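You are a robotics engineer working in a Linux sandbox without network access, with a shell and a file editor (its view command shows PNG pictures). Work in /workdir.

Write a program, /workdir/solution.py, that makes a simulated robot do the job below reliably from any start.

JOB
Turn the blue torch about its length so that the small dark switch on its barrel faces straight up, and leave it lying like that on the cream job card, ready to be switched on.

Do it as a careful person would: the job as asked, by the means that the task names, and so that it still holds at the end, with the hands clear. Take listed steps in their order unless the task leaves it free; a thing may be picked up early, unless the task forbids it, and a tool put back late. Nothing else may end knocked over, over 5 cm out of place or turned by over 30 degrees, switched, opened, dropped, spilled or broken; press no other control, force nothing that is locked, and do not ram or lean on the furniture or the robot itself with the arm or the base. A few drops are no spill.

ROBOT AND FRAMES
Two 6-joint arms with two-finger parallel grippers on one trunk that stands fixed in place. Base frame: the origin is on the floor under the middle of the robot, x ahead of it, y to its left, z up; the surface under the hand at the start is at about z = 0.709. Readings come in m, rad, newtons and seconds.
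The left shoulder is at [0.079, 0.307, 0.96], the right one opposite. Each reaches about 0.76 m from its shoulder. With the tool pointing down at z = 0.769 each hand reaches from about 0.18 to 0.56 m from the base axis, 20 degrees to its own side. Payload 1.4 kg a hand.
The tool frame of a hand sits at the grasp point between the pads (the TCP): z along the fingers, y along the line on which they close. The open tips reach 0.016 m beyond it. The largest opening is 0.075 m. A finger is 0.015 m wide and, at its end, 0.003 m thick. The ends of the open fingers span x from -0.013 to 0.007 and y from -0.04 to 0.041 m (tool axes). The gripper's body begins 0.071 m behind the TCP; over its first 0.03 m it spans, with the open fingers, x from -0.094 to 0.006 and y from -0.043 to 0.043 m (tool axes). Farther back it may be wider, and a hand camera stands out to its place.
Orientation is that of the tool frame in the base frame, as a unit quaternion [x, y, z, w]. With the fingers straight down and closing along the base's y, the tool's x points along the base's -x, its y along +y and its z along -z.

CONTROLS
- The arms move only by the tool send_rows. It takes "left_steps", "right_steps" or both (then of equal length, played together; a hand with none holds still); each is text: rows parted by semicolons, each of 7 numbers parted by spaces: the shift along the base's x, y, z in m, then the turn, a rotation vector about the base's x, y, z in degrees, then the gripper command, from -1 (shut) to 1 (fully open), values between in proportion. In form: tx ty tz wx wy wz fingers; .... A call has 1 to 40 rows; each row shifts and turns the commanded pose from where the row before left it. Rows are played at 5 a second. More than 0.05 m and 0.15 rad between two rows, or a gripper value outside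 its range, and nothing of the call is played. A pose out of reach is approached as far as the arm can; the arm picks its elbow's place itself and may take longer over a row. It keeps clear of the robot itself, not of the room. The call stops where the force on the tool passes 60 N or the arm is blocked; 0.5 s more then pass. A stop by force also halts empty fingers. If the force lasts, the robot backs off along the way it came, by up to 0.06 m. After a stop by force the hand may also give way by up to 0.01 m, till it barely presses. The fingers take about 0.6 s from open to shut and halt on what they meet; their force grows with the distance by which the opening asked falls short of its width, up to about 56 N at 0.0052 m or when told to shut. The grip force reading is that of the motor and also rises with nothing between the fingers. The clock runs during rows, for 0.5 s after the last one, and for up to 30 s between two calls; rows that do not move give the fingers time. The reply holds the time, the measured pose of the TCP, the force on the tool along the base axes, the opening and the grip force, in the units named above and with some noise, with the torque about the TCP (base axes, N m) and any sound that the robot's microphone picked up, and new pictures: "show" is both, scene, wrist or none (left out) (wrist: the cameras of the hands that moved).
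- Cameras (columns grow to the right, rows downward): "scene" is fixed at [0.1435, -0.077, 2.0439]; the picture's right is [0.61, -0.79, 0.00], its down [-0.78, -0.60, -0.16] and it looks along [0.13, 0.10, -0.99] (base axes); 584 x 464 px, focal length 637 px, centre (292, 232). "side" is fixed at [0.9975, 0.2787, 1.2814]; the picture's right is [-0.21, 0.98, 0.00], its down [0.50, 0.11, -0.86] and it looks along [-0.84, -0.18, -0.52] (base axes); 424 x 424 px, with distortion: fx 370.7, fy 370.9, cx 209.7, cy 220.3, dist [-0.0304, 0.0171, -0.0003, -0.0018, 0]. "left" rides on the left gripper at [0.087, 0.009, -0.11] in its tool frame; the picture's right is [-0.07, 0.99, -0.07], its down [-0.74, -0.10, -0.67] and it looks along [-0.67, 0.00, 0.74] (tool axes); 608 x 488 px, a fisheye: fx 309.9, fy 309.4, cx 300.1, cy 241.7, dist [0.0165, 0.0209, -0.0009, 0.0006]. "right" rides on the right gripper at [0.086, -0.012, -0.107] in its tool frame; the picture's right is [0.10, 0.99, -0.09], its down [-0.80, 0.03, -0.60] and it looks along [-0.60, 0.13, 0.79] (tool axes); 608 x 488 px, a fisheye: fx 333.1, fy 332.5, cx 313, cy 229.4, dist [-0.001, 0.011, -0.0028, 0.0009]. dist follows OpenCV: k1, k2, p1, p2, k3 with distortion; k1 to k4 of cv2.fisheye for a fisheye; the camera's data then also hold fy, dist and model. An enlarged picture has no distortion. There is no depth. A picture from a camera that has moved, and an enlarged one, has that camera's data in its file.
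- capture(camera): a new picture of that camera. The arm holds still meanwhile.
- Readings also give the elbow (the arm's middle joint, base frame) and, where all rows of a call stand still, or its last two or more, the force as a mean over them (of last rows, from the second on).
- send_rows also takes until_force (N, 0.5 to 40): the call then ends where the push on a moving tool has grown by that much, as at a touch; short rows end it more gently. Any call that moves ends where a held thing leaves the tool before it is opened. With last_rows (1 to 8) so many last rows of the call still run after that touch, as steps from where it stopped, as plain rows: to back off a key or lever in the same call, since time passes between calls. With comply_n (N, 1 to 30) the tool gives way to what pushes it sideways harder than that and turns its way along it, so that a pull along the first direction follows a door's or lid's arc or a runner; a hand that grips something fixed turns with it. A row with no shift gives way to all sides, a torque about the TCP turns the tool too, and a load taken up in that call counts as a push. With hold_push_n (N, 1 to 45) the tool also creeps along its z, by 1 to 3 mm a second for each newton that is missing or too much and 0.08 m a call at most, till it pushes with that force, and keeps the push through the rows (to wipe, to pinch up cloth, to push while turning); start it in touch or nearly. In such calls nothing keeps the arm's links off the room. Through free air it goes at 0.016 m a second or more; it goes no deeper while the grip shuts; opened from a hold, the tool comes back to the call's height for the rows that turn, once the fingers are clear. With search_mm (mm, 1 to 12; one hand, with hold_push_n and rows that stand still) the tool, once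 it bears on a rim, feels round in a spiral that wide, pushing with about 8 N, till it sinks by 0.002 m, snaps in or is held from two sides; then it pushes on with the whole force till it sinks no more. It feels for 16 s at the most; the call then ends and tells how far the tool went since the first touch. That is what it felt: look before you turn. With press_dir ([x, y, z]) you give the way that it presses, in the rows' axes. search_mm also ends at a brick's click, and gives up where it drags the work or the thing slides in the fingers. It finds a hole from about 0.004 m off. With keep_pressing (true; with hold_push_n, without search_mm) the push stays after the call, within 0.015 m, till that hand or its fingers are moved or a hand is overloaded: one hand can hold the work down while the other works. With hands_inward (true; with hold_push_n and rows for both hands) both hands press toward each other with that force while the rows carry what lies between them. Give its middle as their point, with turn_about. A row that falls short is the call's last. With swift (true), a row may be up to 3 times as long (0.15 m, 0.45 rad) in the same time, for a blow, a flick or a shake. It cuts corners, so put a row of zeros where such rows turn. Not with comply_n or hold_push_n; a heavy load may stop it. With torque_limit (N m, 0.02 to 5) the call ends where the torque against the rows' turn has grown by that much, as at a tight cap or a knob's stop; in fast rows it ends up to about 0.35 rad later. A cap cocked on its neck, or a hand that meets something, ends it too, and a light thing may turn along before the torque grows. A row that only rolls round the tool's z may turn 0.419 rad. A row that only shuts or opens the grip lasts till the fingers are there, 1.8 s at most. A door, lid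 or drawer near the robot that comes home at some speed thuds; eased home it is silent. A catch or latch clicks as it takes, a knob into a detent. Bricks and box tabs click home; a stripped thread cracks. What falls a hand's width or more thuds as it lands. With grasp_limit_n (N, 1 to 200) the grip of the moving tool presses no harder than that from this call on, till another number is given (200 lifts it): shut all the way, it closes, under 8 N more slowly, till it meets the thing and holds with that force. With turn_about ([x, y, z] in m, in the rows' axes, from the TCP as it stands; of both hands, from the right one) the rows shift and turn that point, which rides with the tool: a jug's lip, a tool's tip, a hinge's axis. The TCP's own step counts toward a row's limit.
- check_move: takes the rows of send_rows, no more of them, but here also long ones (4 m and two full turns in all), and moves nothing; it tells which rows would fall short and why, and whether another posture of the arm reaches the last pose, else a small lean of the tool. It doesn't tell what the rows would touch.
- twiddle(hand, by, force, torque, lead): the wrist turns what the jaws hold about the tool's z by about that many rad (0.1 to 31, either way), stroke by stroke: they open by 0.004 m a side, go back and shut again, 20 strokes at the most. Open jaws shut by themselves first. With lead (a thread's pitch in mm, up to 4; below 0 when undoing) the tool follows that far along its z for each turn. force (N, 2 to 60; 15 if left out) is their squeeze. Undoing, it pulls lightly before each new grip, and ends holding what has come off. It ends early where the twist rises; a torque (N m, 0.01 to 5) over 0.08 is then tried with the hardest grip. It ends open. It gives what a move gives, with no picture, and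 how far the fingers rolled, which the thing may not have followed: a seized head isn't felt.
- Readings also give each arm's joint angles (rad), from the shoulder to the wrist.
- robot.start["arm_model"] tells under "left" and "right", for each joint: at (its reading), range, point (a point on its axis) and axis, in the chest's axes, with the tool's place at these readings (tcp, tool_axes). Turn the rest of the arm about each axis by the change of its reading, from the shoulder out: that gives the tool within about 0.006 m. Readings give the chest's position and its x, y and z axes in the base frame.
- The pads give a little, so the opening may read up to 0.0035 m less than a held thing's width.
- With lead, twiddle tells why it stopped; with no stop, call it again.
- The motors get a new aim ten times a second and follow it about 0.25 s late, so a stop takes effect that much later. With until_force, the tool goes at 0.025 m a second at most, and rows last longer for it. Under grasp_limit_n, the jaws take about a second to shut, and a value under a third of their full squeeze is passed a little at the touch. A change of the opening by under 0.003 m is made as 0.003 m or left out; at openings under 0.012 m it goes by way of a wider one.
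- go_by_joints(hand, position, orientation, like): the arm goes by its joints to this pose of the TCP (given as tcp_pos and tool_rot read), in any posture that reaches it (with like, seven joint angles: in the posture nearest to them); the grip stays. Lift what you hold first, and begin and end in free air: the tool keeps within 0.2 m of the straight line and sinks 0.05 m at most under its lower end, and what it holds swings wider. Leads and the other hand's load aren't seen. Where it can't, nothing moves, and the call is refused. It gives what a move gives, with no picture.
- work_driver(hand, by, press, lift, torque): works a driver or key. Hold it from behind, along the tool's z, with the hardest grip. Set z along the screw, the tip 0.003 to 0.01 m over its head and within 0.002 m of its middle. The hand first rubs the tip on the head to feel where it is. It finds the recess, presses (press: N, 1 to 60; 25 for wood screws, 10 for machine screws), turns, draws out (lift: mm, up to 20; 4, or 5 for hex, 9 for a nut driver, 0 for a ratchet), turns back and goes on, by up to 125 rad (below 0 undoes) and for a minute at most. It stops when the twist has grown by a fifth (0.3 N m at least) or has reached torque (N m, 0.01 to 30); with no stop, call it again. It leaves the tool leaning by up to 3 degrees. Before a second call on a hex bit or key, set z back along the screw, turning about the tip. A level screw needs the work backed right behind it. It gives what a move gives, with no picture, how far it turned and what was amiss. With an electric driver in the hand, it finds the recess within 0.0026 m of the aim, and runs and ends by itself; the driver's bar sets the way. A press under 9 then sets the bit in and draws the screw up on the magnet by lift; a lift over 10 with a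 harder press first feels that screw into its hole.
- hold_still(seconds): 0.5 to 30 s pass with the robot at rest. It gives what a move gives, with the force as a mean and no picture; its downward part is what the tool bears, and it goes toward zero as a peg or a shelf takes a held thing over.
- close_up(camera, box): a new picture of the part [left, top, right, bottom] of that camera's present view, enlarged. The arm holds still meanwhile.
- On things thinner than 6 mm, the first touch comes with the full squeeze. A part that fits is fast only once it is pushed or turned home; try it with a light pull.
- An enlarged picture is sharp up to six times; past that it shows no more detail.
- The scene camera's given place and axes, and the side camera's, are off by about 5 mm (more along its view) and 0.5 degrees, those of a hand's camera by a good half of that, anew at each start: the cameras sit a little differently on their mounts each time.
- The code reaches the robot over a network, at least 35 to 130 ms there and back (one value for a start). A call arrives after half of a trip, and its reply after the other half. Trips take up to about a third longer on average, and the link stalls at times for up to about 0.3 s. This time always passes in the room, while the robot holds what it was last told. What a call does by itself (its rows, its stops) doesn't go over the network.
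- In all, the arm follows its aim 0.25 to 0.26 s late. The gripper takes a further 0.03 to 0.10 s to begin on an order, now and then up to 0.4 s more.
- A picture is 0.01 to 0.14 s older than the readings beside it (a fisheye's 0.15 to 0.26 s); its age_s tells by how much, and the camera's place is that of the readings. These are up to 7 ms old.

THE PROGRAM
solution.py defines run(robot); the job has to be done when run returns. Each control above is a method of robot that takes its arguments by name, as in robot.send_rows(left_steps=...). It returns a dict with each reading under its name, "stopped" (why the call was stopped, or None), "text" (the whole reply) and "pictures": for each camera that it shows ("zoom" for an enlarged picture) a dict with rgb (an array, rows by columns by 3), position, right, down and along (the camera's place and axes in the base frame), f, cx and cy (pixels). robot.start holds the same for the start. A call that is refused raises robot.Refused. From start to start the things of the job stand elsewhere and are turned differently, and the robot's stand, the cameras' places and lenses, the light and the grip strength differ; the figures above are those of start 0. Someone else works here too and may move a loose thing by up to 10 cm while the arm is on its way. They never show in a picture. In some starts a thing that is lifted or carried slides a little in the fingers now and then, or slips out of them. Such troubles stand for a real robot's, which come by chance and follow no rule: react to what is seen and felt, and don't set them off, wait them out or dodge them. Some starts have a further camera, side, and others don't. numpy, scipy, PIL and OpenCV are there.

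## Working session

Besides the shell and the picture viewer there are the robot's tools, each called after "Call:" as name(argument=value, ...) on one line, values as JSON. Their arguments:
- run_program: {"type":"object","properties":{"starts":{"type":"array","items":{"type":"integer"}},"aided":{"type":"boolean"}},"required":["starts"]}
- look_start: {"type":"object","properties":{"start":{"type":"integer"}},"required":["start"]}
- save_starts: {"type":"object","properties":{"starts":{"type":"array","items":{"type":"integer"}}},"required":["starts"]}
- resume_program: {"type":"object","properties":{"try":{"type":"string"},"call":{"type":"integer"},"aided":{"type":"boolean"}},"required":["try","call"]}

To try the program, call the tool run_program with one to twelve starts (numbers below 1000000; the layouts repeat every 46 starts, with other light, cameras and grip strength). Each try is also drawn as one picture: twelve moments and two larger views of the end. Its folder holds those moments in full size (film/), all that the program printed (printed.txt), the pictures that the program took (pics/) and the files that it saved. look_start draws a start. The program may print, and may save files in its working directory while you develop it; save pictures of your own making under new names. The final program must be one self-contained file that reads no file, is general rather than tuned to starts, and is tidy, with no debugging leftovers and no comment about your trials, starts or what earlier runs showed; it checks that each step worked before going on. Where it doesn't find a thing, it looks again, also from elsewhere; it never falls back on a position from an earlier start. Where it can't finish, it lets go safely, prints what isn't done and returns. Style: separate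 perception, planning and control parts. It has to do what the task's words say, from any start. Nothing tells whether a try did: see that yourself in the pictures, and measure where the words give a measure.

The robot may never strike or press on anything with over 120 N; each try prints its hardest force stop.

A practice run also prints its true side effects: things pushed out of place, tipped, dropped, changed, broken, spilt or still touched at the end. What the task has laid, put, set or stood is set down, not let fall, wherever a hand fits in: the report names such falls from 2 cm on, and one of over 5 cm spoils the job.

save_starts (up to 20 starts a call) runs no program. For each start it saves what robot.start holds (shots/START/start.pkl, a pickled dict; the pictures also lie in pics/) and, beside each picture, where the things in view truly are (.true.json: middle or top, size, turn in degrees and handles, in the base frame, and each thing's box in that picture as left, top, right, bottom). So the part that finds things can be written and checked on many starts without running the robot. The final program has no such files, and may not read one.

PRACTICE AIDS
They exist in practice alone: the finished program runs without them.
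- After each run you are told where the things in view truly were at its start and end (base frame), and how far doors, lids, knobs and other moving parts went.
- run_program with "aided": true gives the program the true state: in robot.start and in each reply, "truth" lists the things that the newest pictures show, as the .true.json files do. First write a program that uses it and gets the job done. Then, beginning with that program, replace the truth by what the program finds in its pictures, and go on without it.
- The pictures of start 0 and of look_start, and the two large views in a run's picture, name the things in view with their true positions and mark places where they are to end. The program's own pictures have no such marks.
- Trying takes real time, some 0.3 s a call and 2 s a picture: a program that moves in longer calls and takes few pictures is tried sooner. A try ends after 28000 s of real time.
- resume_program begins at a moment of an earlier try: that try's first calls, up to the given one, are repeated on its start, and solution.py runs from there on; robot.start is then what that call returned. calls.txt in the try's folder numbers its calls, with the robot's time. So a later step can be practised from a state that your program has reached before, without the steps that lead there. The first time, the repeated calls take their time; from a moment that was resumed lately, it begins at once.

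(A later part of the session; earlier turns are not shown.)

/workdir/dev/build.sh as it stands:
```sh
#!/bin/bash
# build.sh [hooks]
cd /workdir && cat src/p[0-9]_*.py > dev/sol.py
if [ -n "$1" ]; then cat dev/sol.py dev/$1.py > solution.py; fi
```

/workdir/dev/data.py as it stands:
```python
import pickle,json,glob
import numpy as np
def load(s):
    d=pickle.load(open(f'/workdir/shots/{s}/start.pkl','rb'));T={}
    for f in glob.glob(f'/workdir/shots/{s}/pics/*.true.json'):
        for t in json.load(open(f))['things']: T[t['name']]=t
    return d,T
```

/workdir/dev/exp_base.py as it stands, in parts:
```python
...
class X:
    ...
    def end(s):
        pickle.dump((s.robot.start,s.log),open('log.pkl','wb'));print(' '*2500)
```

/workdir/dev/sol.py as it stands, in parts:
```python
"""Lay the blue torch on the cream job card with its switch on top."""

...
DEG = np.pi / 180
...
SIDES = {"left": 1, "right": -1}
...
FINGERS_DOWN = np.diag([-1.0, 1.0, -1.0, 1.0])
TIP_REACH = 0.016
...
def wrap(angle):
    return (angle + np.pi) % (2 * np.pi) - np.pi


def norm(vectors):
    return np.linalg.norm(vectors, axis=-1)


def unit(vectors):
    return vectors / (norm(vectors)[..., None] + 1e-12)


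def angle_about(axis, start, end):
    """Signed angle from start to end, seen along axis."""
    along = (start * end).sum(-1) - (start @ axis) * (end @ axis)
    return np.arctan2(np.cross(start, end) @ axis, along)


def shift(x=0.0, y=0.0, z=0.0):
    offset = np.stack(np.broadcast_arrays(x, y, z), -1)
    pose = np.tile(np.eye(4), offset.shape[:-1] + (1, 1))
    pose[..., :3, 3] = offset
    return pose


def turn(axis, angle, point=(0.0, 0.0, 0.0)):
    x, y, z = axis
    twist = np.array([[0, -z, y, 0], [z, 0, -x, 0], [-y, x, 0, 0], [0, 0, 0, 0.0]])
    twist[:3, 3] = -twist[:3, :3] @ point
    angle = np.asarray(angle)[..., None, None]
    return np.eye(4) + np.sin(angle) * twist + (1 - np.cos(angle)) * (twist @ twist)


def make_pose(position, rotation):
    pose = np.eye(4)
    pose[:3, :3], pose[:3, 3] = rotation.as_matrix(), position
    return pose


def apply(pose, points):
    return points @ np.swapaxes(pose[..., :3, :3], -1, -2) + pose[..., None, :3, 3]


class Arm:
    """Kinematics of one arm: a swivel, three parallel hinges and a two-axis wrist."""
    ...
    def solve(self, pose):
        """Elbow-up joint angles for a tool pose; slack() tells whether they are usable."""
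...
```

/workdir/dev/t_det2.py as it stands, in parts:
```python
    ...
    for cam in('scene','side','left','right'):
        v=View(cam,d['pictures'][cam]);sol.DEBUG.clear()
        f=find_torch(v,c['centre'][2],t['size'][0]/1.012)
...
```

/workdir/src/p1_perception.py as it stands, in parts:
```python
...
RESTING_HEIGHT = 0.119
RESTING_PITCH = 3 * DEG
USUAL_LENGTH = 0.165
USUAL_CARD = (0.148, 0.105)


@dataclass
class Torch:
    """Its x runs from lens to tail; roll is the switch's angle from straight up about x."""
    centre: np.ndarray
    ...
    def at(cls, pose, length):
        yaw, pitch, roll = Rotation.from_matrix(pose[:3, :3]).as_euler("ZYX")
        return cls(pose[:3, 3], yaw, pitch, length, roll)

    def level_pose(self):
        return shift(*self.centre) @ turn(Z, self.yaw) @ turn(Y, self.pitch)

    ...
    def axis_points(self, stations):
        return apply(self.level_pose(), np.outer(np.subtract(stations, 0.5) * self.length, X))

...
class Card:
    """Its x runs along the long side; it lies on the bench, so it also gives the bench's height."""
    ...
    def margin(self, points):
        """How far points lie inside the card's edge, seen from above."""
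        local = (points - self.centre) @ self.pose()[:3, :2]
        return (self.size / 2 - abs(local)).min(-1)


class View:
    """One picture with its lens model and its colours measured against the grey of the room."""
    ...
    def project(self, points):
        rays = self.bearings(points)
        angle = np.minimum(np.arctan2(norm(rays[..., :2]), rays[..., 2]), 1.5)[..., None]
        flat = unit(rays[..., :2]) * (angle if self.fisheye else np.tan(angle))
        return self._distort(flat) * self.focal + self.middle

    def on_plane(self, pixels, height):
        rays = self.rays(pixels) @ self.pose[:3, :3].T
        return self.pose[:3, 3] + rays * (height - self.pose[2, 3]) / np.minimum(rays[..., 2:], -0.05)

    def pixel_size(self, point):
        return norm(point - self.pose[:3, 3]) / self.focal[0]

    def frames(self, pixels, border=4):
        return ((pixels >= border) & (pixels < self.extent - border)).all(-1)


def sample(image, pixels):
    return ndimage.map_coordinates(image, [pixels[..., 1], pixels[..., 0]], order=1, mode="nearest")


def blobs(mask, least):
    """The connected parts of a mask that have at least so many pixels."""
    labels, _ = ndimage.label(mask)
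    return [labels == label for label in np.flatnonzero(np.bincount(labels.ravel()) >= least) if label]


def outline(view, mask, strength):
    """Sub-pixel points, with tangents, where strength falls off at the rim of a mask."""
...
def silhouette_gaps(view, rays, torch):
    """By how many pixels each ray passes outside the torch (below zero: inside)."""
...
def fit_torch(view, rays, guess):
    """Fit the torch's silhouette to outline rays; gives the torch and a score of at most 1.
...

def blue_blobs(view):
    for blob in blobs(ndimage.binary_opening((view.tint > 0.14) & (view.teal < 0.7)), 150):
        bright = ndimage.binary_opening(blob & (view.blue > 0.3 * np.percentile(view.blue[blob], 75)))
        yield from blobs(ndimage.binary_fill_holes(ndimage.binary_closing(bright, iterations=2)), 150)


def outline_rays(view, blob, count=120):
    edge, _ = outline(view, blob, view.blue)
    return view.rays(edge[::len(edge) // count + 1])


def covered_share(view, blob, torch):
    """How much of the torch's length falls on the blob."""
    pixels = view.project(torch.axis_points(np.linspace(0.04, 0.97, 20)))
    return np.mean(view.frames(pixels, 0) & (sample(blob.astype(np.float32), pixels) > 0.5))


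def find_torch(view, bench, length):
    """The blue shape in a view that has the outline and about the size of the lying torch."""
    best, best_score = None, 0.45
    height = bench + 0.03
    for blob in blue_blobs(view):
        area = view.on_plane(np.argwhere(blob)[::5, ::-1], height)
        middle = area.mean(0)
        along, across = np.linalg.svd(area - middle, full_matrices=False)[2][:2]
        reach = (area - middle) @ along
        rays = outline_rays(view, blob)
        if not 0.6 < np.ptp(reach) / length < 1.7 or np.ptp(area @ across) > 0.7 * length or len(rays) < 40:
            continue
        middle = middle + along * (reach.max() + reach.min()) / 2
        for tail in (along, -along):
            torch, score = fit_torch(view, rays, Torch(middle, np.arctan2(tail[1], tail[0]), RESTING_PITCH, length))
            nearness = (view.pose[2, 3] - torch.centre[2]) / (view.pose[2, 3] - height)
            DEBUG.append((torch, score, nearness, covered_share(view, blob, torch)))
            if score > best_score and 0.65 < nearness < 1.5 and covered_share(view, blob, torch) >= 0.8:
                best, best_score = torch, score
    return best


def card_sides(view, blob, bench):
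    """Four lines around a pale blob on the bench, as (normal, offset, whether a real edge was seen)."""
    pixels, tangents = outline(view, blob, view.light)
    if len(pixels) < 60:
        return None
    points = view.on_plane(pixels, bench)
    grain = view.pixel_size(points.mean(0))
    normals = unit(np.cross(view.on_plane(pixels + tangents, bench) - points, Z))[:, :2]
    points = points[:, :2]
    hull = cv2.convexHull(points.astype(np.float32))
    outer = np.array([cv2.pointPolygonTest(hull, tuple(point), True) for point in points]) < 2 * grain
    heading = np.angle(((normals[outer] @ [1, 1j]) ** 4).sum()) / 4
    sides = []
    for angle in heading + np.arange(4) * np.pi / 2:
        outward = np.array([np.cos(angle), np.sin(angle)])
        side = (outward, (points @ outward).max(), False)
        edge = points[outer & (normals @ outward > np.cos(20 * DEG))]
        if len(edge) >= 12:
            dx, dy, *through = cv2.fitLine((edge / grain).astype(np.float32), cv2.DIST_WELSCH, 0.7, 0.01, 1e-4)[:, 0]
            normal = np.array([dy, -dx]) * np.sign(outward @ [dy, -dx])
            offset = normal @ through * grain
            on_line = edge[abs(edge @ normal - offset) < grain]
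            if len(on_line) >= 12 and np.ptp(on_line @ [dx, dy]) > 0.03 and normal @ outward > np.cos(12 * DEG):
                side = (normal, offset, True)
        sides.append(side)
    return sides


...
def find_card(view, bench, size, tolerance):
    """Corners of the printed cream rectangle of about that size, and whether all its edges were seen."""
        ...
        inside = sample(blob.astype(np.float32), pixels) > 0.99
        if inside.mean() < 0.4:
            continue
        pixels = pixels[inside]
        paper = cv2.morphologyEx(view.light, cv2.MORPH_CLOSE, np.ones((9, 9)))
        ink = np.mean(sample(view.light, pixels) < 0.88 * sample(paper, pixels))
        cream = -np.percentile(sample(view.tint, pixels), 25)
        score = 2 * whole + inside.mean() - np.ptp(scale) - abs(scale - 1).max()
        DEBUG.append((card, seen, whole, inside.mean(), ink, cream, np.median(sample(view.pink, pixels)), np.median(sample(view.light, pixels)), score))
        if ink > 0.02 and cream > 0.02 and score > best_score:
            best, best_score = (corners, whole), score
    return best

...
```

```bash
cd /workdir && python - <<'E'
f='src/p1_perception.py';s=open(f).read()
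a=s.index('def blue_blobs');b=s.index('def card_sides')
s=s[:a]+'''def blue_blobs(view):
    """Patches of the torch's blue, which is lighter and less green than the blue of crates and bins."""
    for blob in blobs(ndimage.binary_opening((view.tint > 0.14) & (view.teal < 0.6) & (view.blue > 0.2)), 150):
        strength = np.percentile(view.blue[blob], 75)
        if strength > 0.5:
            bright = ndimage.binary_opening(blob & (view.blue > 0.3 * strength))
            yield from blobs(ndimage.binary_fill_holes(ndimage.binary_closing(bright, iterations=2)), 150)


def outline_rays(view, blob, count=120):
    edge, _ = outline(view, blob, view.blue)
    return view.rays(edge[::len(edge) // count + 1])


def covered_share(view, blob, torch):
    """How much of the torch's length falls on the blob."""
    pixels = view.project(torch.axis_points(np.linspace(0.08, 0.97, 20)))
    return np.mean(view.frames(pixels, 0) & (sample(blob.astype(np.float32), pixels) > 0.5))


def find_torch(view, bench, length, least_score=0.6):
    """The blue shape in a view that has the outline and about the size of the lying torch."""
    best, best_score = None, least_score
    height = bench + 0.03
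    for blob in blue_blobs(view):
        area = view.on_plane(np.argwhere(blob)[::5, ::-1], height)
        middle = area.mean(0)
        along, across = np.linalg.svd(area - middle, full_matrices=False)[2][:2]
        reach = (area - middle) @ along
        rays = outline_rays(view, blob)
        slender = 0.6 < np.ptp(reach) / length < 1.7 and np.ptp(area @ across) < 0.7 * length
        if not slender or len(rays) < 40 or np.median(view.teal[blob]) > 0.42 or norm(middle[:2]) > SEARCH_RADIUS:
            continue
        middle = middle + along * (reach.max() + reach.min()) / 2
        for tail in (along, -along):
            torch, score = fit_torch(view, rays, Torch(middle, np.arctan2(tail[1], tail[0]), RESTING_PITCH, length))
            nearness = (view.pose[2, 3] - torch.centre[2]) / (view.pose[2, 3] - height)
            if score > best_score and 0.65 < nearness < 1.5 and covered_share(view, blob, torch) >= 0.85:
                best, best_score = torch, score
    return best


def track_torch(view, expected):
    """The torch where it is about as expected, also if fingers or the picture's edge hide part of it."""
    parts = [blob for blob in blue_blobs(view) if covered_share(view, blob, expected) > 0]
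    if not parts:
        return None
    blob = np.any(parts, axis=0)
    rays = outline_rays(view, blob, 250)
    rays = rays[silhouette_gaps(view, rays, expected) * view.pixel_size(expected.centre) < 0.025]
    if len(rays) < 40:
        return None
    torch, score = fit_torch(view, rays, expected)
    DEBUG.append((torch, score))
    return torch if score > 0.45 and covered_share(view, blob, torch) >= 0.6 else None


def switch_evidence(view, torch):
    """For each of ROLLS: above zero where the barrel is dark at the switch's station, below where it is blue."""
    pose = torch.level_pose()
    radial = turn(X, ROLLS)[:, :3, 2]

    def blueness(stations):
        rings = (np.subtract(stations, 0.5)[:, None, None] * X + 0.096 * radial) * torch.length
        pixels = view.project(apply(pose, rings))
        return sample(view.blue, pixels) * view.frames(pixels, 0)

    beside = blueness([SWITCH_SPAN[0] - 0.04, SWITCH_SPAN[1] + 0.07]).min(0)
    dark = 1 - blueness(np.linspace(*SWITCH_SPAN, 9)[2:-2]).mean(0) / np.maximum(beside, 0.1)
    facing = radial @ pose[:3, :3].T @ unit(view.pose[:3, 3] - torch.centre)
    weight = np.clip((facing - 0.3) / 0.2, 0, 1) * (beside > 0.4) * 0.001 / view.pixel_size(torch.centre)
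    return weight * (np.clip(dark, 0, 1) - 0.5)


def switch_roll(evidence):
    """The angle of the dark patch in summed evidence, or None if no switch shows."""
    smooth = ndimage.gaussian_filter1d(evidence, 3, mode="wrap")
    if smooth.max() < 0.08:
        return None
    near = abs(wrap(ROLLS - ROLLS[smooth.argmax()])) < 40 * DEG
    dark = np.clip(evidence / smooth.max(), 0, 0.4)
    return np.angle((dark * near) @ np.exp(1j * ROLLS))


'''+s[b:]
s=s.replace("USUAL_CARD = (0.148, 0.105)\n","USUAL_CARD = (0.148, 0.105)\nSWITCH_SPAN = (0.41, 0.52)\nROLLS = np.arange(-180, 180, 2) * DEG\nSEARCH_RADIUS = 1.0\nRIM_HEIGHT = 0.036\n")
a=s.index('        DEBUG.append((card')
s=s[:a]+'''        if ink > 0.03 and cream > 0.03 and np.median(sample(view.pink, pixels)) < 0.055 and score > best_score:
            best, best_score = (corners, whole), score
    return best


class Survey:
    """Bundle adjustment of joint offsets, camera mounts, bench height and the things' sizes and places.

    Each thing has a list of places: a sighting that contradicts the earlier ones opens a new place.
    """

    JOINT_SPREAD = np.array([1.5, 1.5, 2, 3, 3, 3.5]) * DEG
    PLAY_SPREAD = np.full(6, 0.15 * DEG)
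    HAND_MOUNT_SPREAD = np.array([0.003] * 3 + [0.3 * DEG] * 3)
    FIXED_MOUNT_SPREAD = np.array([0.005, 0.005, 0.01] + [0.5 * DEG] * 3)
    PIXEL_NOISE = {"card": 0.4, "torch": 1.5}

    def __init__(self, arms, bench):
        self.arms = arms
        self.priors = {"bench": ([bench], [0.06]), "card size": (USUAL_CARD, (0.01, 0.007)),
                       "length": ([USUAL_LENGTH], [0.015])}
        self.priors.update({side: (np.zeros(6), self.JOINT_SPREAD) for side in arms})
        self.values = {name: np.array(mean) for name, (mean, _) in self.priors.items()}
        self.sightings = []
        self.places = {}

    @property
    def bench(self):
        return self.values["bench"][0]

    @property
    def length(self):
        return self.values["length"][0]

    @property
    def card_size(self):
        return self.values["card size"]

    def joint_offsets(self, side):
        return self.values[side]

    def camera_pose(self, view, values=None):
        values = values or self.values
        mount = values.get(("mount", view.camera), np.zeros(6))
        pose = view.read_pose @ make_pose(mount[:3], Rotation.from_rotvec(mount[3:]))
        if view.joints is None:
            return pose
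        joints = view.joints + values[view.camera] + values.get(view, 0)
        true, read = self.arms[view.camera].pose(np.array([joints, view.joints]))
        return true @ np.linalg.solve(read, pose)

    def thing(self, kind):
        return self._thing_at(self.places[kind], self.values) if kind in self.places else None

    def views_of(self, kind):
        """The views that show a thing at its latest place."""
        return [view for view, seen in self.sightings if self.places.get(kind) in seen]

    def add(self, view):
        """Use whatever the view shows in full; tells whether it showed anything that fits."""
        found = {}
        corners, whole = find_card(view, self.bench, self.card_size, 0.3)
        if whole:
            found["card"] = corners
        torch = find_torch(view, self.bench, self.length, 0.75)
        if torch:
            found["torch"] = torch.landmarks()
        known = set(found) & set(self.places)
        for moved in (set(), {"torch"}, {"card"}, {"card", "torch"}):
            if found and moved <= known and self._try_adding(view, found, known - moved):
                return True
        return False

    def _try_adding(self, view, found, unmoved):
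        priors, places, seen = dict(self.priors), dict(self.places), {}
        on_hand = view.joints is not None
        priors["mount", view.camera] = (np.zeros(6), self.HAND_MOUNT_SPREAD if on_hand else self.FIXED_MOUNT_SPREAD)
        if on_hand:
            priors[view] = (np.zeros(6), self.PLAY_SPREAD)
        for kind, points in found.items():
            yaw = angle_about(Z, X, points[0] - points[1] if kind == "card" else points[1] - points[0])
            if kind not in unmoved:
                places[kind] = (kind, len(self.sightings))
                count = 3 if kind == "card" else 5
                priors[places[kind]] = ([*points.mean(0)[:2], yaw, 0.03, RESTING_PITCH][:count],
                                        [0.3, 0.3, 1, 0.015, 1 * DEG][:count])
            elif kind == "card" and np.cos(yaw - self.thing(kind).yaw) < 0:
                points = np.roll(points, 2, axis=0)
            seen[places[kind]] = view.bearings(points)
        sightings = self.sightings + [(view, seen)]
        values, misfit = self._solve(priors, sightings)
        print("  add", view.camera, list(found), unmoved, round(misfit - self.misfit, 1))
        if misfit > self.misfit + 60:
            return False
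        self.priors, self.places, self.sightings, self.values, self.misfit = priors, places, sightings, values, misfit
        for earlier, _ in sightings:
            earlier.pose = self.camera_pose(earlier)
        return True

    @staticmethod
    def _thing_at(place, values):
        x, y, yaw, *rest = values[place]
        bench = values["bench"][0]
        if place[0] == "card":
            return Card(np.array([x, y, bench]), yaw, values["card size"])
        return Torch(np.array([x, y, bench + rest[0]]), yaw, rest[1], values["length"][0])

    def _solve(self, priors, sightings):
        means, spreads = (np.concatenate(part) for part in zip(*priors.values()))
        cuts = np.cumsum([len(mean) for mean, _ in priors.values()])

        def unpack(scaled):
            return dict(zip(priors, np.split(means + scaled * spreads, cuts)))

        def residuals(scaled):
            values, errors = unpack(scaled), [scaled]
            places = {place for _, seen in sightings for place in seen}
            landmarks = {place: self._thing_at(place, values).landmarks() for place in places}
            for view, seen in sightings:
                camera = self.camera_pose(view, values)
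                for place, bearings in seen.items():
                    expected = unit((landmarks[place] - camera[:3, 3]) @ camera[:3, :3])
                    errors.append((expected - bearings).ravel() * view.focal[0] / self.PIXEL_NOISE[place[0]])
            return np.concatenate(errors)

        start = np.concatenate([self.values.get(name, mean) for name, (mean, _) in priors.items()])
        result = least_squares(residuals, (start - means) / spreads, method="lm", ftol=1e-3)
        return unpack(result.x), 2 * result.cost


class Obstacles:
    """Distance to what may stand on the bench, from an overhead view.

    Dark areas count as trays of RIM_HEIGHT; coloured things count as being as tall as their silhouettes allow.
    """

    CELL = RIM_HEIGHT / 4

    def __init__(self, view, bench, torch):
        light = ndimage.median_filter(view.light, 5)
        dark = ndimage.binary_opening(light < 0.62 * np.median(light), iterations=2)
        tall = np.zeros(light.shape, np.uint8)
        for blob in blobs(ndimage.binary_opening(abs(view.tint + 0.04) > 0.17, iterations=2), 200):
            if covered_share(view, blob, torch) < 0.2:
                cv2.fillConvexPoly(tall, cv2.convexHull(cv2.findNonZero(blob.astype(np.uint8))), 1)
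        self.corner = np.array([0.1, -0.55, bench])
        cells = np.moveaxis(np.mgrid[:100, :122, :34], 0, -1)
        pixels = view.project(self.corner + cells * self.CELL)
        filled = sample(tall, pixels) * (cells[..., 2] <= 27) | sample(dark.astype(np.uint8), pixels) * (cells[..., 2] <= 4)
        filled[:, :, 0] = 1
        self.field = ndimage.distance_transform_edt(np.cumprod(filled, axis=2) == 0) * self.CELL

    def distance(self, points):
        cells = np.moveaxis((points - self.corner) / self.CELL, -1, 0)
        return ndimage.map_coordinates(self.field, cells, order=1, mode="nearest")


DEBUG = []
'''
s=s.replace("        self.places = {}\n","        self.places = {}\n        self.misfit = 0.0\n")
open(f,'w').write(s)
E
cat > src/p2_planning.py <<'E'
# ======================================================================
# Planning
# ======================================================================

# The torch rests on one of ten flats, and the switch sits over the edge between two of them.
# The topmost place where the switch stays without a hand on the torch is half a flat from the vertical.
FLAT = 36 * DEG
SWITCH_UP = FLAT / 2
MOST_LEAN = 27 * DEG
TIP_DEPTH = 0.0105
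CARRY_HEIGHT = RIM_HEIGHT + 0.008
TURN_HEIGHT = 0.018

# Balls that cover the hand above its fingers, in the tool frame: (x, y, z, radius). The first is the camera.
HAND_BALLS = np.array([
    (0.09, 0, -0.125, 0.02), (0.04, 0, -0.13, 0.012), (-0.044, 0, -0.165, 0.055),
    (-0.09, 0.04, -0.08, 0.02), (-0.09, -0.04, -0.08, 0.02), (-0.005, 0.04, -0.08, 0.018),
    (-0.005, -0.04, -0.08, 0.018), (-0.04, 0, -0.04, 0.02)])


def hinge(shortfall):
    return np.maximum(shortfall, 0)


def nearest_rest(roll):
    return SWITCH_UP + np.round((roll - SWITCH_UP) / FLAT) * FLAT


def grid(*choices):
    return [column.ravel() for column in np.meshgrid(*choices, indexing="ij")]


def line(start, end, count):
    """Poses on the straight way between two poses, without the first."""
    share = np.linspace(0, 1, count + 1)[1:]
    rotation = Rotation.from_matrix(end[:3, :3] @ start[:3, :3].T).as_rotvec()
    poses = turn(unit(rotation), share * norm(rotation)) @ start
    poses[:, :3, 3] = start[:3, 3] + np.outer(share, end[:3, 3] - start[:3, 3])
    return poses


def raised(pose, height):
    """A hand pose moved upward in the plane of the fingers."""
    across = pose[..., :3, 1]
    upward = unit(Z - across * across[..., 2:])
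    return shift(*np.moveaxis(upward * height, -1, 0)) @ pose


def hover(pose):
    """Where the hand's camera sees the whole torch that the hand holds at pose."""
    return raised(pose, 0.055) @ shift(z=-0.025)


class Planner:
    """Chooses poses for one arm. Poses are true ones; joint angles are as the arm reads them."""

    def __init__(self, arm, survey):
        self.arm, self.survey = arm, survey
        self.sign = SIDES[arm.side]
        self.obstacles = None
        self.random = np.random.default_rng(0)

    def joints_for(self, pose):
        return self.arm.solve(pose) - self.survey.joint_offsets(self.arm.side)

    def pose_at(self, joints):
        return self.arm.pose(joints + self.survey.joint_offsets(self.arm.side))

    def slack(self, pose):
        joints = self.arm.solve(pose)
        return np.minimum(self.arm.slack(joints - self.survey.joint_offsets(self.arm.side)),
                          self.arm.slack(joints) + 0.15)

    def _about_base(self, radius, bearing, height, pitch, lean=0.0, spin=0.0):
        base = shift(*self.arm.points[0, :2]) @ turn(Z, bearing) @ shift(radius, 0, height)
        return base @ turn(Y, -pitch) @ turn(X, lean) @ turn(Z, spin) @ FINGERS_DOWN

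    def lookouts(self):
        """High postures near the shoulder from which the hand's camera sweeps the bench; the first is for parking."""
        radius, bearing, rise, pitch = np.transpose([
            (0.21, 23, 0.04, 0), (0.3, -25, 0.1, 30), (0.25, -35, 0.06, 8), (0.26, -65, 0.08, 15)])
        height = self.arm.points[1, 2] + rise
        return self.arm.solve(self._about_base(radius, self.sign * bearing * DEG, height, pitch * DEG))

    def room(self, pose):
        """Least distance of the hand from the bench and the robot itself."""
        centres = apply(pose, HAND_BALLS[:, :3])
        x, y, z = np.moveaxis(centres, -1, 0)
        base = self.arm.points[0]
        beam = np.maximum(x - base[0] - 0.095, z - self.arm.points[1, 2] + 0.095)
        shoulder = np.hypot(x - base[0], y - base[1]) - 0.07
        return (np.min([z - self.survey.bench, beam, shoulder, x - base[0]], axis=0) - HAND_BALLS[:, 3]).min(-1)

    def clearance(self, pose):
        """Least distance of the hand from what may stand on the bench."""
        return (self.obstacles.distance(apply(pose, HAND_BALLS[:, :3])) - HAND_BALLS[:, 3]).min(-1)

    def effort(self, pose, lift):
        """Cost of working at a pose and above it; infinite where the arm can't."""
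        slack = np.min([self.slack(stop) for stop in (pose, hover(pose), shift(z=lift) @ pose)], axis=0)
        room = np.minimum(self.room(pose), self.room(hover(pose)))
        cost = 6 * hinge(0.25 - slack) + 120 * hinge(0.015 - self.clearance(pose)) + 100 * hinge(0.025 - room)
        return np.where((slack > 0.015) & (room > 0.006), cost, np.inf)

    def viewpoint(self, card, torch, earlier, least_height):
        """Joint angles, unlike the earlier ones, at which the hand's camera sees the card and if it can the torch."""
        toward = angle_about(Z, X, card.centre - self.arm.points[0])
        low = [0.2, toward - 0.6, self.survey.bench + least_height, -0.2, -0.55, -1.5]
        high = [0.6, toward + 0.6, self.survey.bench + 0.32, 1.0, 0.55, 1.5]
        poses = self._about_base(*self.random.uniform(low, high, (20000, 6)).T)
        tips = self.obstacles.distance(poses[:, :3, 3])
        safe = (self.slack(poses) > 0.12) & (self.room(poses) > 0.04) & (np.minimum(self.clearance(poses), tips) > 0.05)
        poses = poses[safe & (self.sign * poses[:, 1, 3] > -0.12) & (self.sign * poses[:, 1, 3] < 0.38)]
        joints = self.joints_for(poses)
        novelty = np.min([norm(joints - other) for other in earlier], axis=0)
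        framing = 12 * np.minimum(self._view_margin(poses, card.landmarks()), least_height)
        framing += 0.5 * (self._view_margin(poses, torch.landmarks()) > 0.12)
        return joints[np.argmax(np.minimum(novelty, 1.5) + framing - 4 * norm(poses[:, :3, 3] - card.centre))]

    @staticmethod
    def _view_margin(poses, points):
        """Least angle by which points stay inside the hand camera's picture and clear of the gripper."""
        x, y, z = np.moveaxis(unit(apply(np.linalg.inv(poses), points) - HAND_BALLS[0, :3]), -1, 0)
        down, aside = np.arctan2(-x, z), abs(np.arcsin(y))
        past_gripper = np.maximum(0.6 - down, aside - 0.75 * down + 0.1)
        return np.min([down + 0.02, 0.8 - aside, past_gripper], axis=0).min(-1)

    def grasps(self, torch, card):
        """Hand poses in the torch's level frame, with their costs, best first; each can be put down on the card."""
        lean, flip, pitch = grid(np.array([0, -1, 1]) * FLAT / 2, [0, np.pi], np.arange(-10, 56, 4) * DEG)
        switch_at_finger = abs(np.cos(torch.roll - lean)) < np.sin(42 * DEG)
        station = np.where(switch_at_finger, SWITCH_SPAN[1] + 0.1, 0.46)
        depth = TIP_DEPTH - 0.01 * abs(lean)
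        grasps = (shift((station - 0.5) * torch.length) @ turn(X, lean) @ turn(Z, flip) @ turn(Y, -pitch)
                  @ FINGERS_DOWN @ shift(z=depth / np.cos(pitch) - TIP_REACH))
        costs = self.effort(torch.level_pose() @ grasps, CARRY_HEIGHT) + flip / 2 + abs(pitch - 18 * DEG)
        costs += (lean != 0) * (0.3 if card.margin(torch.centre) > 0 else 16)
        for i in np.flatnonzero(np.isfinite(costs)):
            costs[i] += self.placements(turn(X, -torch.roll) @ grasps[i], torch, card)[0][0]
        order = np.argsort(costs)
        return costs[order], grasps[order]

    def placements(self, hold, torch, card):
        """Torch poses on the card, with their costs, best first. hold is the hand's pose in the torch's frame."""
        upright = -angle_about(X, Z, -hold[:3, 2])
        rests = nearest_rest(upright) + FLAT * np.array([-1, 0, 1])
        roll, swing, along, aside = grid(rests[abs(rests - upright) < MOST_LEAN], np.arange(-90, 91, 10) * DEG,
                                         np.array([-0.22, -0.15, -0.09, -0.04, 0.05]) * torch.length, [0, -0.02, 0.02])
        poses = (shift(*card.centre) @ turn(Z, torch.yaw + swing) @ shift(along, aside, RESTING_HEIGHT * torch.length)
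                 @ turn(Y, RESTING_PITCH) @ turn(X, roll))
        spine = apply(poses, np.outer(np.array([0.08, 0.24, 0.5, 0.97]) - 0.5, X) * torch.length)
        costs = self.effort(poses @ hold, CARRY_HEIGHT) + 0.3 * abs(swing) + 25 * np.hypot(along, aside)
        costs += hinge(0.012 - card.margin(spine)) @ [10, 150, 300, 100]
        costs += 300 * hinge(0.85 * RESTING_HEIGHT * torch.length - self.obstacles.distance(spine[:, :3]).min(-1))
        costs += 12 * abs(wrap(roll - SWITCH_UP)) / FLAT
        order = np.argsort(costs)
        return costs[order], poses[order]


E
cd dev && ./build.sh && cat > t_plan.py <<'E'
import sys,time
from sol import *
from data import load
O=[]
for s in range(36):
    d,T=load(s);t=T['torch'];c=T['job card']
    arms={h:Arm(d,h) for h in SIDES};sv=Survey(arms,c['centre'][2]);L=t['size'][0]/1.012
    card=Card(np.array(c['centre']),c['yaw']*DEG,np.array(c['size'][:2]))
    to=Torch(np.array(t['centre'])-[0,0,.002],(t['yaw']+180)*DEG,3*DEG,L,(18-t['tilt'])*DEG)
    t0=time.time();ob=Obstacles(View('scene',d['pictures']['scene']),card.centre[2],to);line_=f'{s:2d} {time.time()-t0:.1f}'
    H=(ob.field==0).sum(2)-1;im=cv2.applyColorMap(np.uint8(np.sqrt(H/27)*255),cv2.COLORMAP_VIRIDIS);im=cv2.resize(im,None,fx=2,fy=2,interpolation=0)
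    px=lambda P:np.int32((P-ob.corner)[:,1::-1]/ob.CELL*2)
    cv2.polylines(im,[px(card.landmarks())],True,(255,255,255));cv2.polylines(im,[px(to.landmarks())],True,(255,255,255),2)
    for h in SIDES:
        P=Planner(arms[h],sv);P.obstacles=ob;t0=time.time();cs,gs=P.grasps(to,card)
        if not np.isfinite(cs[0]): line_+=f' | {h[0]} none'+' '*56;continue
        g=gs[0];hold=turn(X,-to.roll)@g;pc,ps=P.placements(hold,to,card);e=Torch.at(ps[0],L);G=to.level_pose()@g;H_=ps[0]@hold
        cv2.polylines(im,[px(e.landmarks())],True,(0,0,255) if h=='right' else (0,255,0),1)
        line_+=f" | {h[0]} {cs[0]:4.1f} p{np.arcsin(g[0,2])/DEG:3.0f}{'f' if g[0,0]>0 else ' '} l{angle_about(X,Z,-g[:3,2])/DEG:3.0f} sw{wrap(e.yaw-to.yaw)/DEG:3.0f} m{np.round(card.margin(e.axis_points([.24,.97])).min()*1e3):3.0f} o{norm((e.centre-card.centre)[:2])*1e3:2.0f} sl{P.slack(G):.2f} {P.slack(H_):.2f} cl{P.clearance(G)*1e3:3.0f}{P.clearance(H_)*1e3:3.0f}"
    print(line_);im=im[::-1,::-1].copy();cv2.putText(im,str(s),(3,14),0,.5,(255,255,255));O.append(im)
cv2.imwrite('c.png',np.vstack([np.hstack(O[i:i+6]) for i in range(0,36,6)]))
E
time python t_plan.py
```

```text
 0 0.2 | l  1.7 p 14  l  0 sw-40 m 11 o14 sl0.84 0.39 cl 21 51 | r  0.7 p  2  l  0 sw-30 m 15 o 6 sl0.52 0.67 cl 15 43
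 1 0.2 | l 36.5 p 30  l  0 sw-20 m 15 o 6 sl1.18 0.39 cl 20 53 | r 36.3 p 18  l  0 sw-20 m 15 o 6 sl1.00 1.18 cl 17 34
 2 0.2 | l  0.9 p 22  l  0 sw-40 m 17 o17 sl1.01 0.50 cl 37 42 | r  0.7 p 18  l  0 sw 20 m 16 o17 sl0.79 0.68 cl 36 41
 3 0.2 | l  0.9 p 18  l  0 sw-60 m 13 o15 sl1.12 1.24 cl 49 54 | r  0.8 p 18  l  0 sw 60 m 14 o15 sl0.59 0.79 cl 49 54
 4 0.2 | l  0.9 p 22  l  0 sw-50 m 16 o15 sl0.90 0.38 cl 29 56 | r  0.6 p 18  l  0 sw 10 m 15 o15 sl0.87 0.64 cl 26 54
 5 0.2 | l  0.5 p 18  l  0 sw-60 m 17 o 7 sl0.98 0.71 cl 50 36 | r  0.8 p 38  l  0 sw 60 m 16 o 7 sl0.58 1.13 cl 52 25
 6 0.2 | l  0.7 p 18  l  0 sw-60 m 11 o 7 sl0.73 0.74 cl 29 56 | r  1.8 p 42  l  0 sw 60 m 12 o 7 sl0.28 0.86 cl 15 38
 7 0.2 | l  0.6 p 22  l  0 sw-50 m 11 o 6 sl1.16 0.47 cl 23 54 | r  0.4 p 18  l  0 sw 20 m 11 o 6 sl1.07 0.70 cl 22 53
 8 0.2 | l  1.6 p -2  l  0 sw 60 m 11 o15 sl0.57 0.19 cl 37 37 | r  0.9 p 18  l  0 sw 70 m  9 o 7 sl0.87 1.13 cl 48 47
 9 0.2 | l  0.5 p 30  l  0 sw-30 m 13 o 6 sl1.21 0.39 cl 53 55 | r  0.3 p 18  l  0 sw 20 m 13 o 6 sl0.73 0.82 cl 49 52
10 0.2 | l  0.4 p 22  l  0 sw-20 m 13 o 7 sl1.09 0.49 cl 28 48 | r  0.4 p 22  l  0 sw-20 m 13 o 7 sl0.51 0.92 cl 28 48
11 0.2 | l  0.7 p 18  l  0 sw 40 m  9 o 7 sl1.06 0.44 cl 23 54 | r  0.7 p 18  l  0 sw 40 m  9 o 7 sl0.67 1.18 cl 23 54
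12 0.2 | l  0.7 p 18  l  0 sw-40 m 12 o14 sl1.12 0.83 cl 29 53 | r  0.6 p 18  l  0 sw 70 m 12 o 6 sl1.02 0.97 cl 29 53
13 0.2 | l  7.0 p 50  l  0 sw-30 m  2 o41 sl1.01 0.25 cl -1 19 | r none                                                        
14 0.2 | l 21.5 p 54  l-18 sw 20 m -5 o 8 sl0.35 0.44 cl 13 13 | r none                                                        
15 0.2 | l  0.8 p 18  l  0 sw-90 m 11 o 7 sl0.76 0.61 cl 32 55 | r  0.5 p 26  l  0 sw 30 m 15 o 7 sl0.61 1.07 cl 33 58
16 0.2 | l  2.5 p -6  l  0 sw 40 m  6 o25 sl0.52 0.27 cl 35 39 | r  0.9 p  2  l  0 sw 60 m 11 o 7 sl0.53 0.75 cl 41 45
17 0.2 | l  0.7 p 22  l  0 sw-80 m 14 o 6 sl1.01 0.39 cl 24 53 | r  0.5 p  6  l  0 sw-20 m 16 o 6 sl0.71 0.74 cl 19 45
18 0.2 | l  0.5 p 18  l  0 sw-50 m 12 o 6 sl0.86 0.96 cl 22 32 | r  0.9 p 22  l  0 sw-50 m 12 o 6 sl0.42 0.45 cl 23 35
19 0.2 | l  1.9 p 50  l  0 sw-70 m 12 o16 sl1.11 0.45 cl 25 21 | r  1.2 p 46  l  0 sw 30 m 12 o16 sl0.54 1.22 cl 35 15
20 0.2 | l none                                                         | r none                                                        
21 0.2 | l  0.4 p 14  l  0 sw-10 m 16 o 7 sl0.99 0.72 cl 21 53 | r  0.4 p 14  l  0 sw-10 m 16 o 7 sl0.61 0.99 cl 21 53
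22 0.2 | l  1.1 p 38  l  0 sw-60 m 17 o15 sl0.78 0.28 cl 22 17 | r  4.3 p 50  l  0 sw  0 m 16 o15 sl0.27 1.13 cl -6 19
23 0.2 | l 17.0 p 46  l-18 sw-50 m 11 o 6 sl0.74 0.27 cl 41 31 | r  1.5 p 46  l  0 sw-50 m 11 o 6 sl0.18 0.76 cl 38 29
24 0.2 | l  0.3 p 18  l  0 sw 10 m 12 o 6 sl1.10 0.78 cl 24 53 | r  0.3 p 18  l  0 sw 10 m 12 o 6 sl0.82 1.05 cl 24 53
25 0.2 | l  2.9 p 30  l  0 sw-90 m 13 o15 sl1.18 0.82 cl 54 58 | r  2.6 p -6  l  0 sw 70 m  4 o25 sl0.56 0.56 cl 36 39
26 0.2 | l 36.5 p 30  l  0 sw-20 m 13 o 6 sl1.17 0.37 cl 22 55 | r 36.4 p 26  l  0 sw-20 m 13 o 6 sl0.52 0.84 cl 22 54
27 0.2 | l  0.5 p 18  l  0 sw-60 m 13 o 6 sl1.19 0.76 cl 23 53 | r  0.5 p 18  l  0 sw-60 m 13 o 6 sl0.93 0.36 cl 23 53
28 0.2 | l  1.0 p 34  l  0 sw  0 m 11 o17 sl0.48 0.49 cl 33 54 | r  7.7 p 54  l  0 sw 10 m 16 o17 sl0.26 0.90 cl -8 11
29 0.2 | l  0.3 p 18  l  0 sw-20 m 14 o 7 sl1.05 0.67 cl 31 54 | r  0.3 p 18  l  0 sw-20 m 14 o 7 sl0.85 0.85 cl 31 54
30 0.2 | l none                                                         | r none                                                        
31 0.2 | l  0.6 p 22  l  0 sw-60 m 12 o 7 sl0.76 0.61 cl 55 57 | r  1.6 p 46  l  0 sw 60 m 11 o 7 sl0.34 0.74 cl 36 22
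32 0.2 | l  0.4 p 10  l  0 sw-10 m 15 o 7 sl0.93 0.72 cl 17 50 | r  0.4 p 10  l  0 sw-10 m 15 o 7 sl0.62 0.96 cl 17 50
33 0.2 | l  2.2 p 50  l  0 sw-60 m 17 o15 sl0.32 0.25 cl 28 19 | r  1.6 p 50  l  0 sw-60 m 12 o 7 sl0.32 0.62 cl 28 19
34 0.2 | l  0.7 p 18  l  0 sw-60 m 11 o 7 sl1.10 0.86 cl 49 54 | r  0.7 p 18  l  0 sw-60 m 11 o 7 sl0.89 0.26 cl 49 54
35 0.2 | l  5.6 p 50  l  0 sw-60 m  6 o35 sl0.50 0.13 cl  6 18 | r  0.8 p 42  l  0 sw 10 m 10 o 6 sl0.51 0.28 cl 17 41
real	0m13.227s
user	0m13.031s
sys	0m0.307s
```

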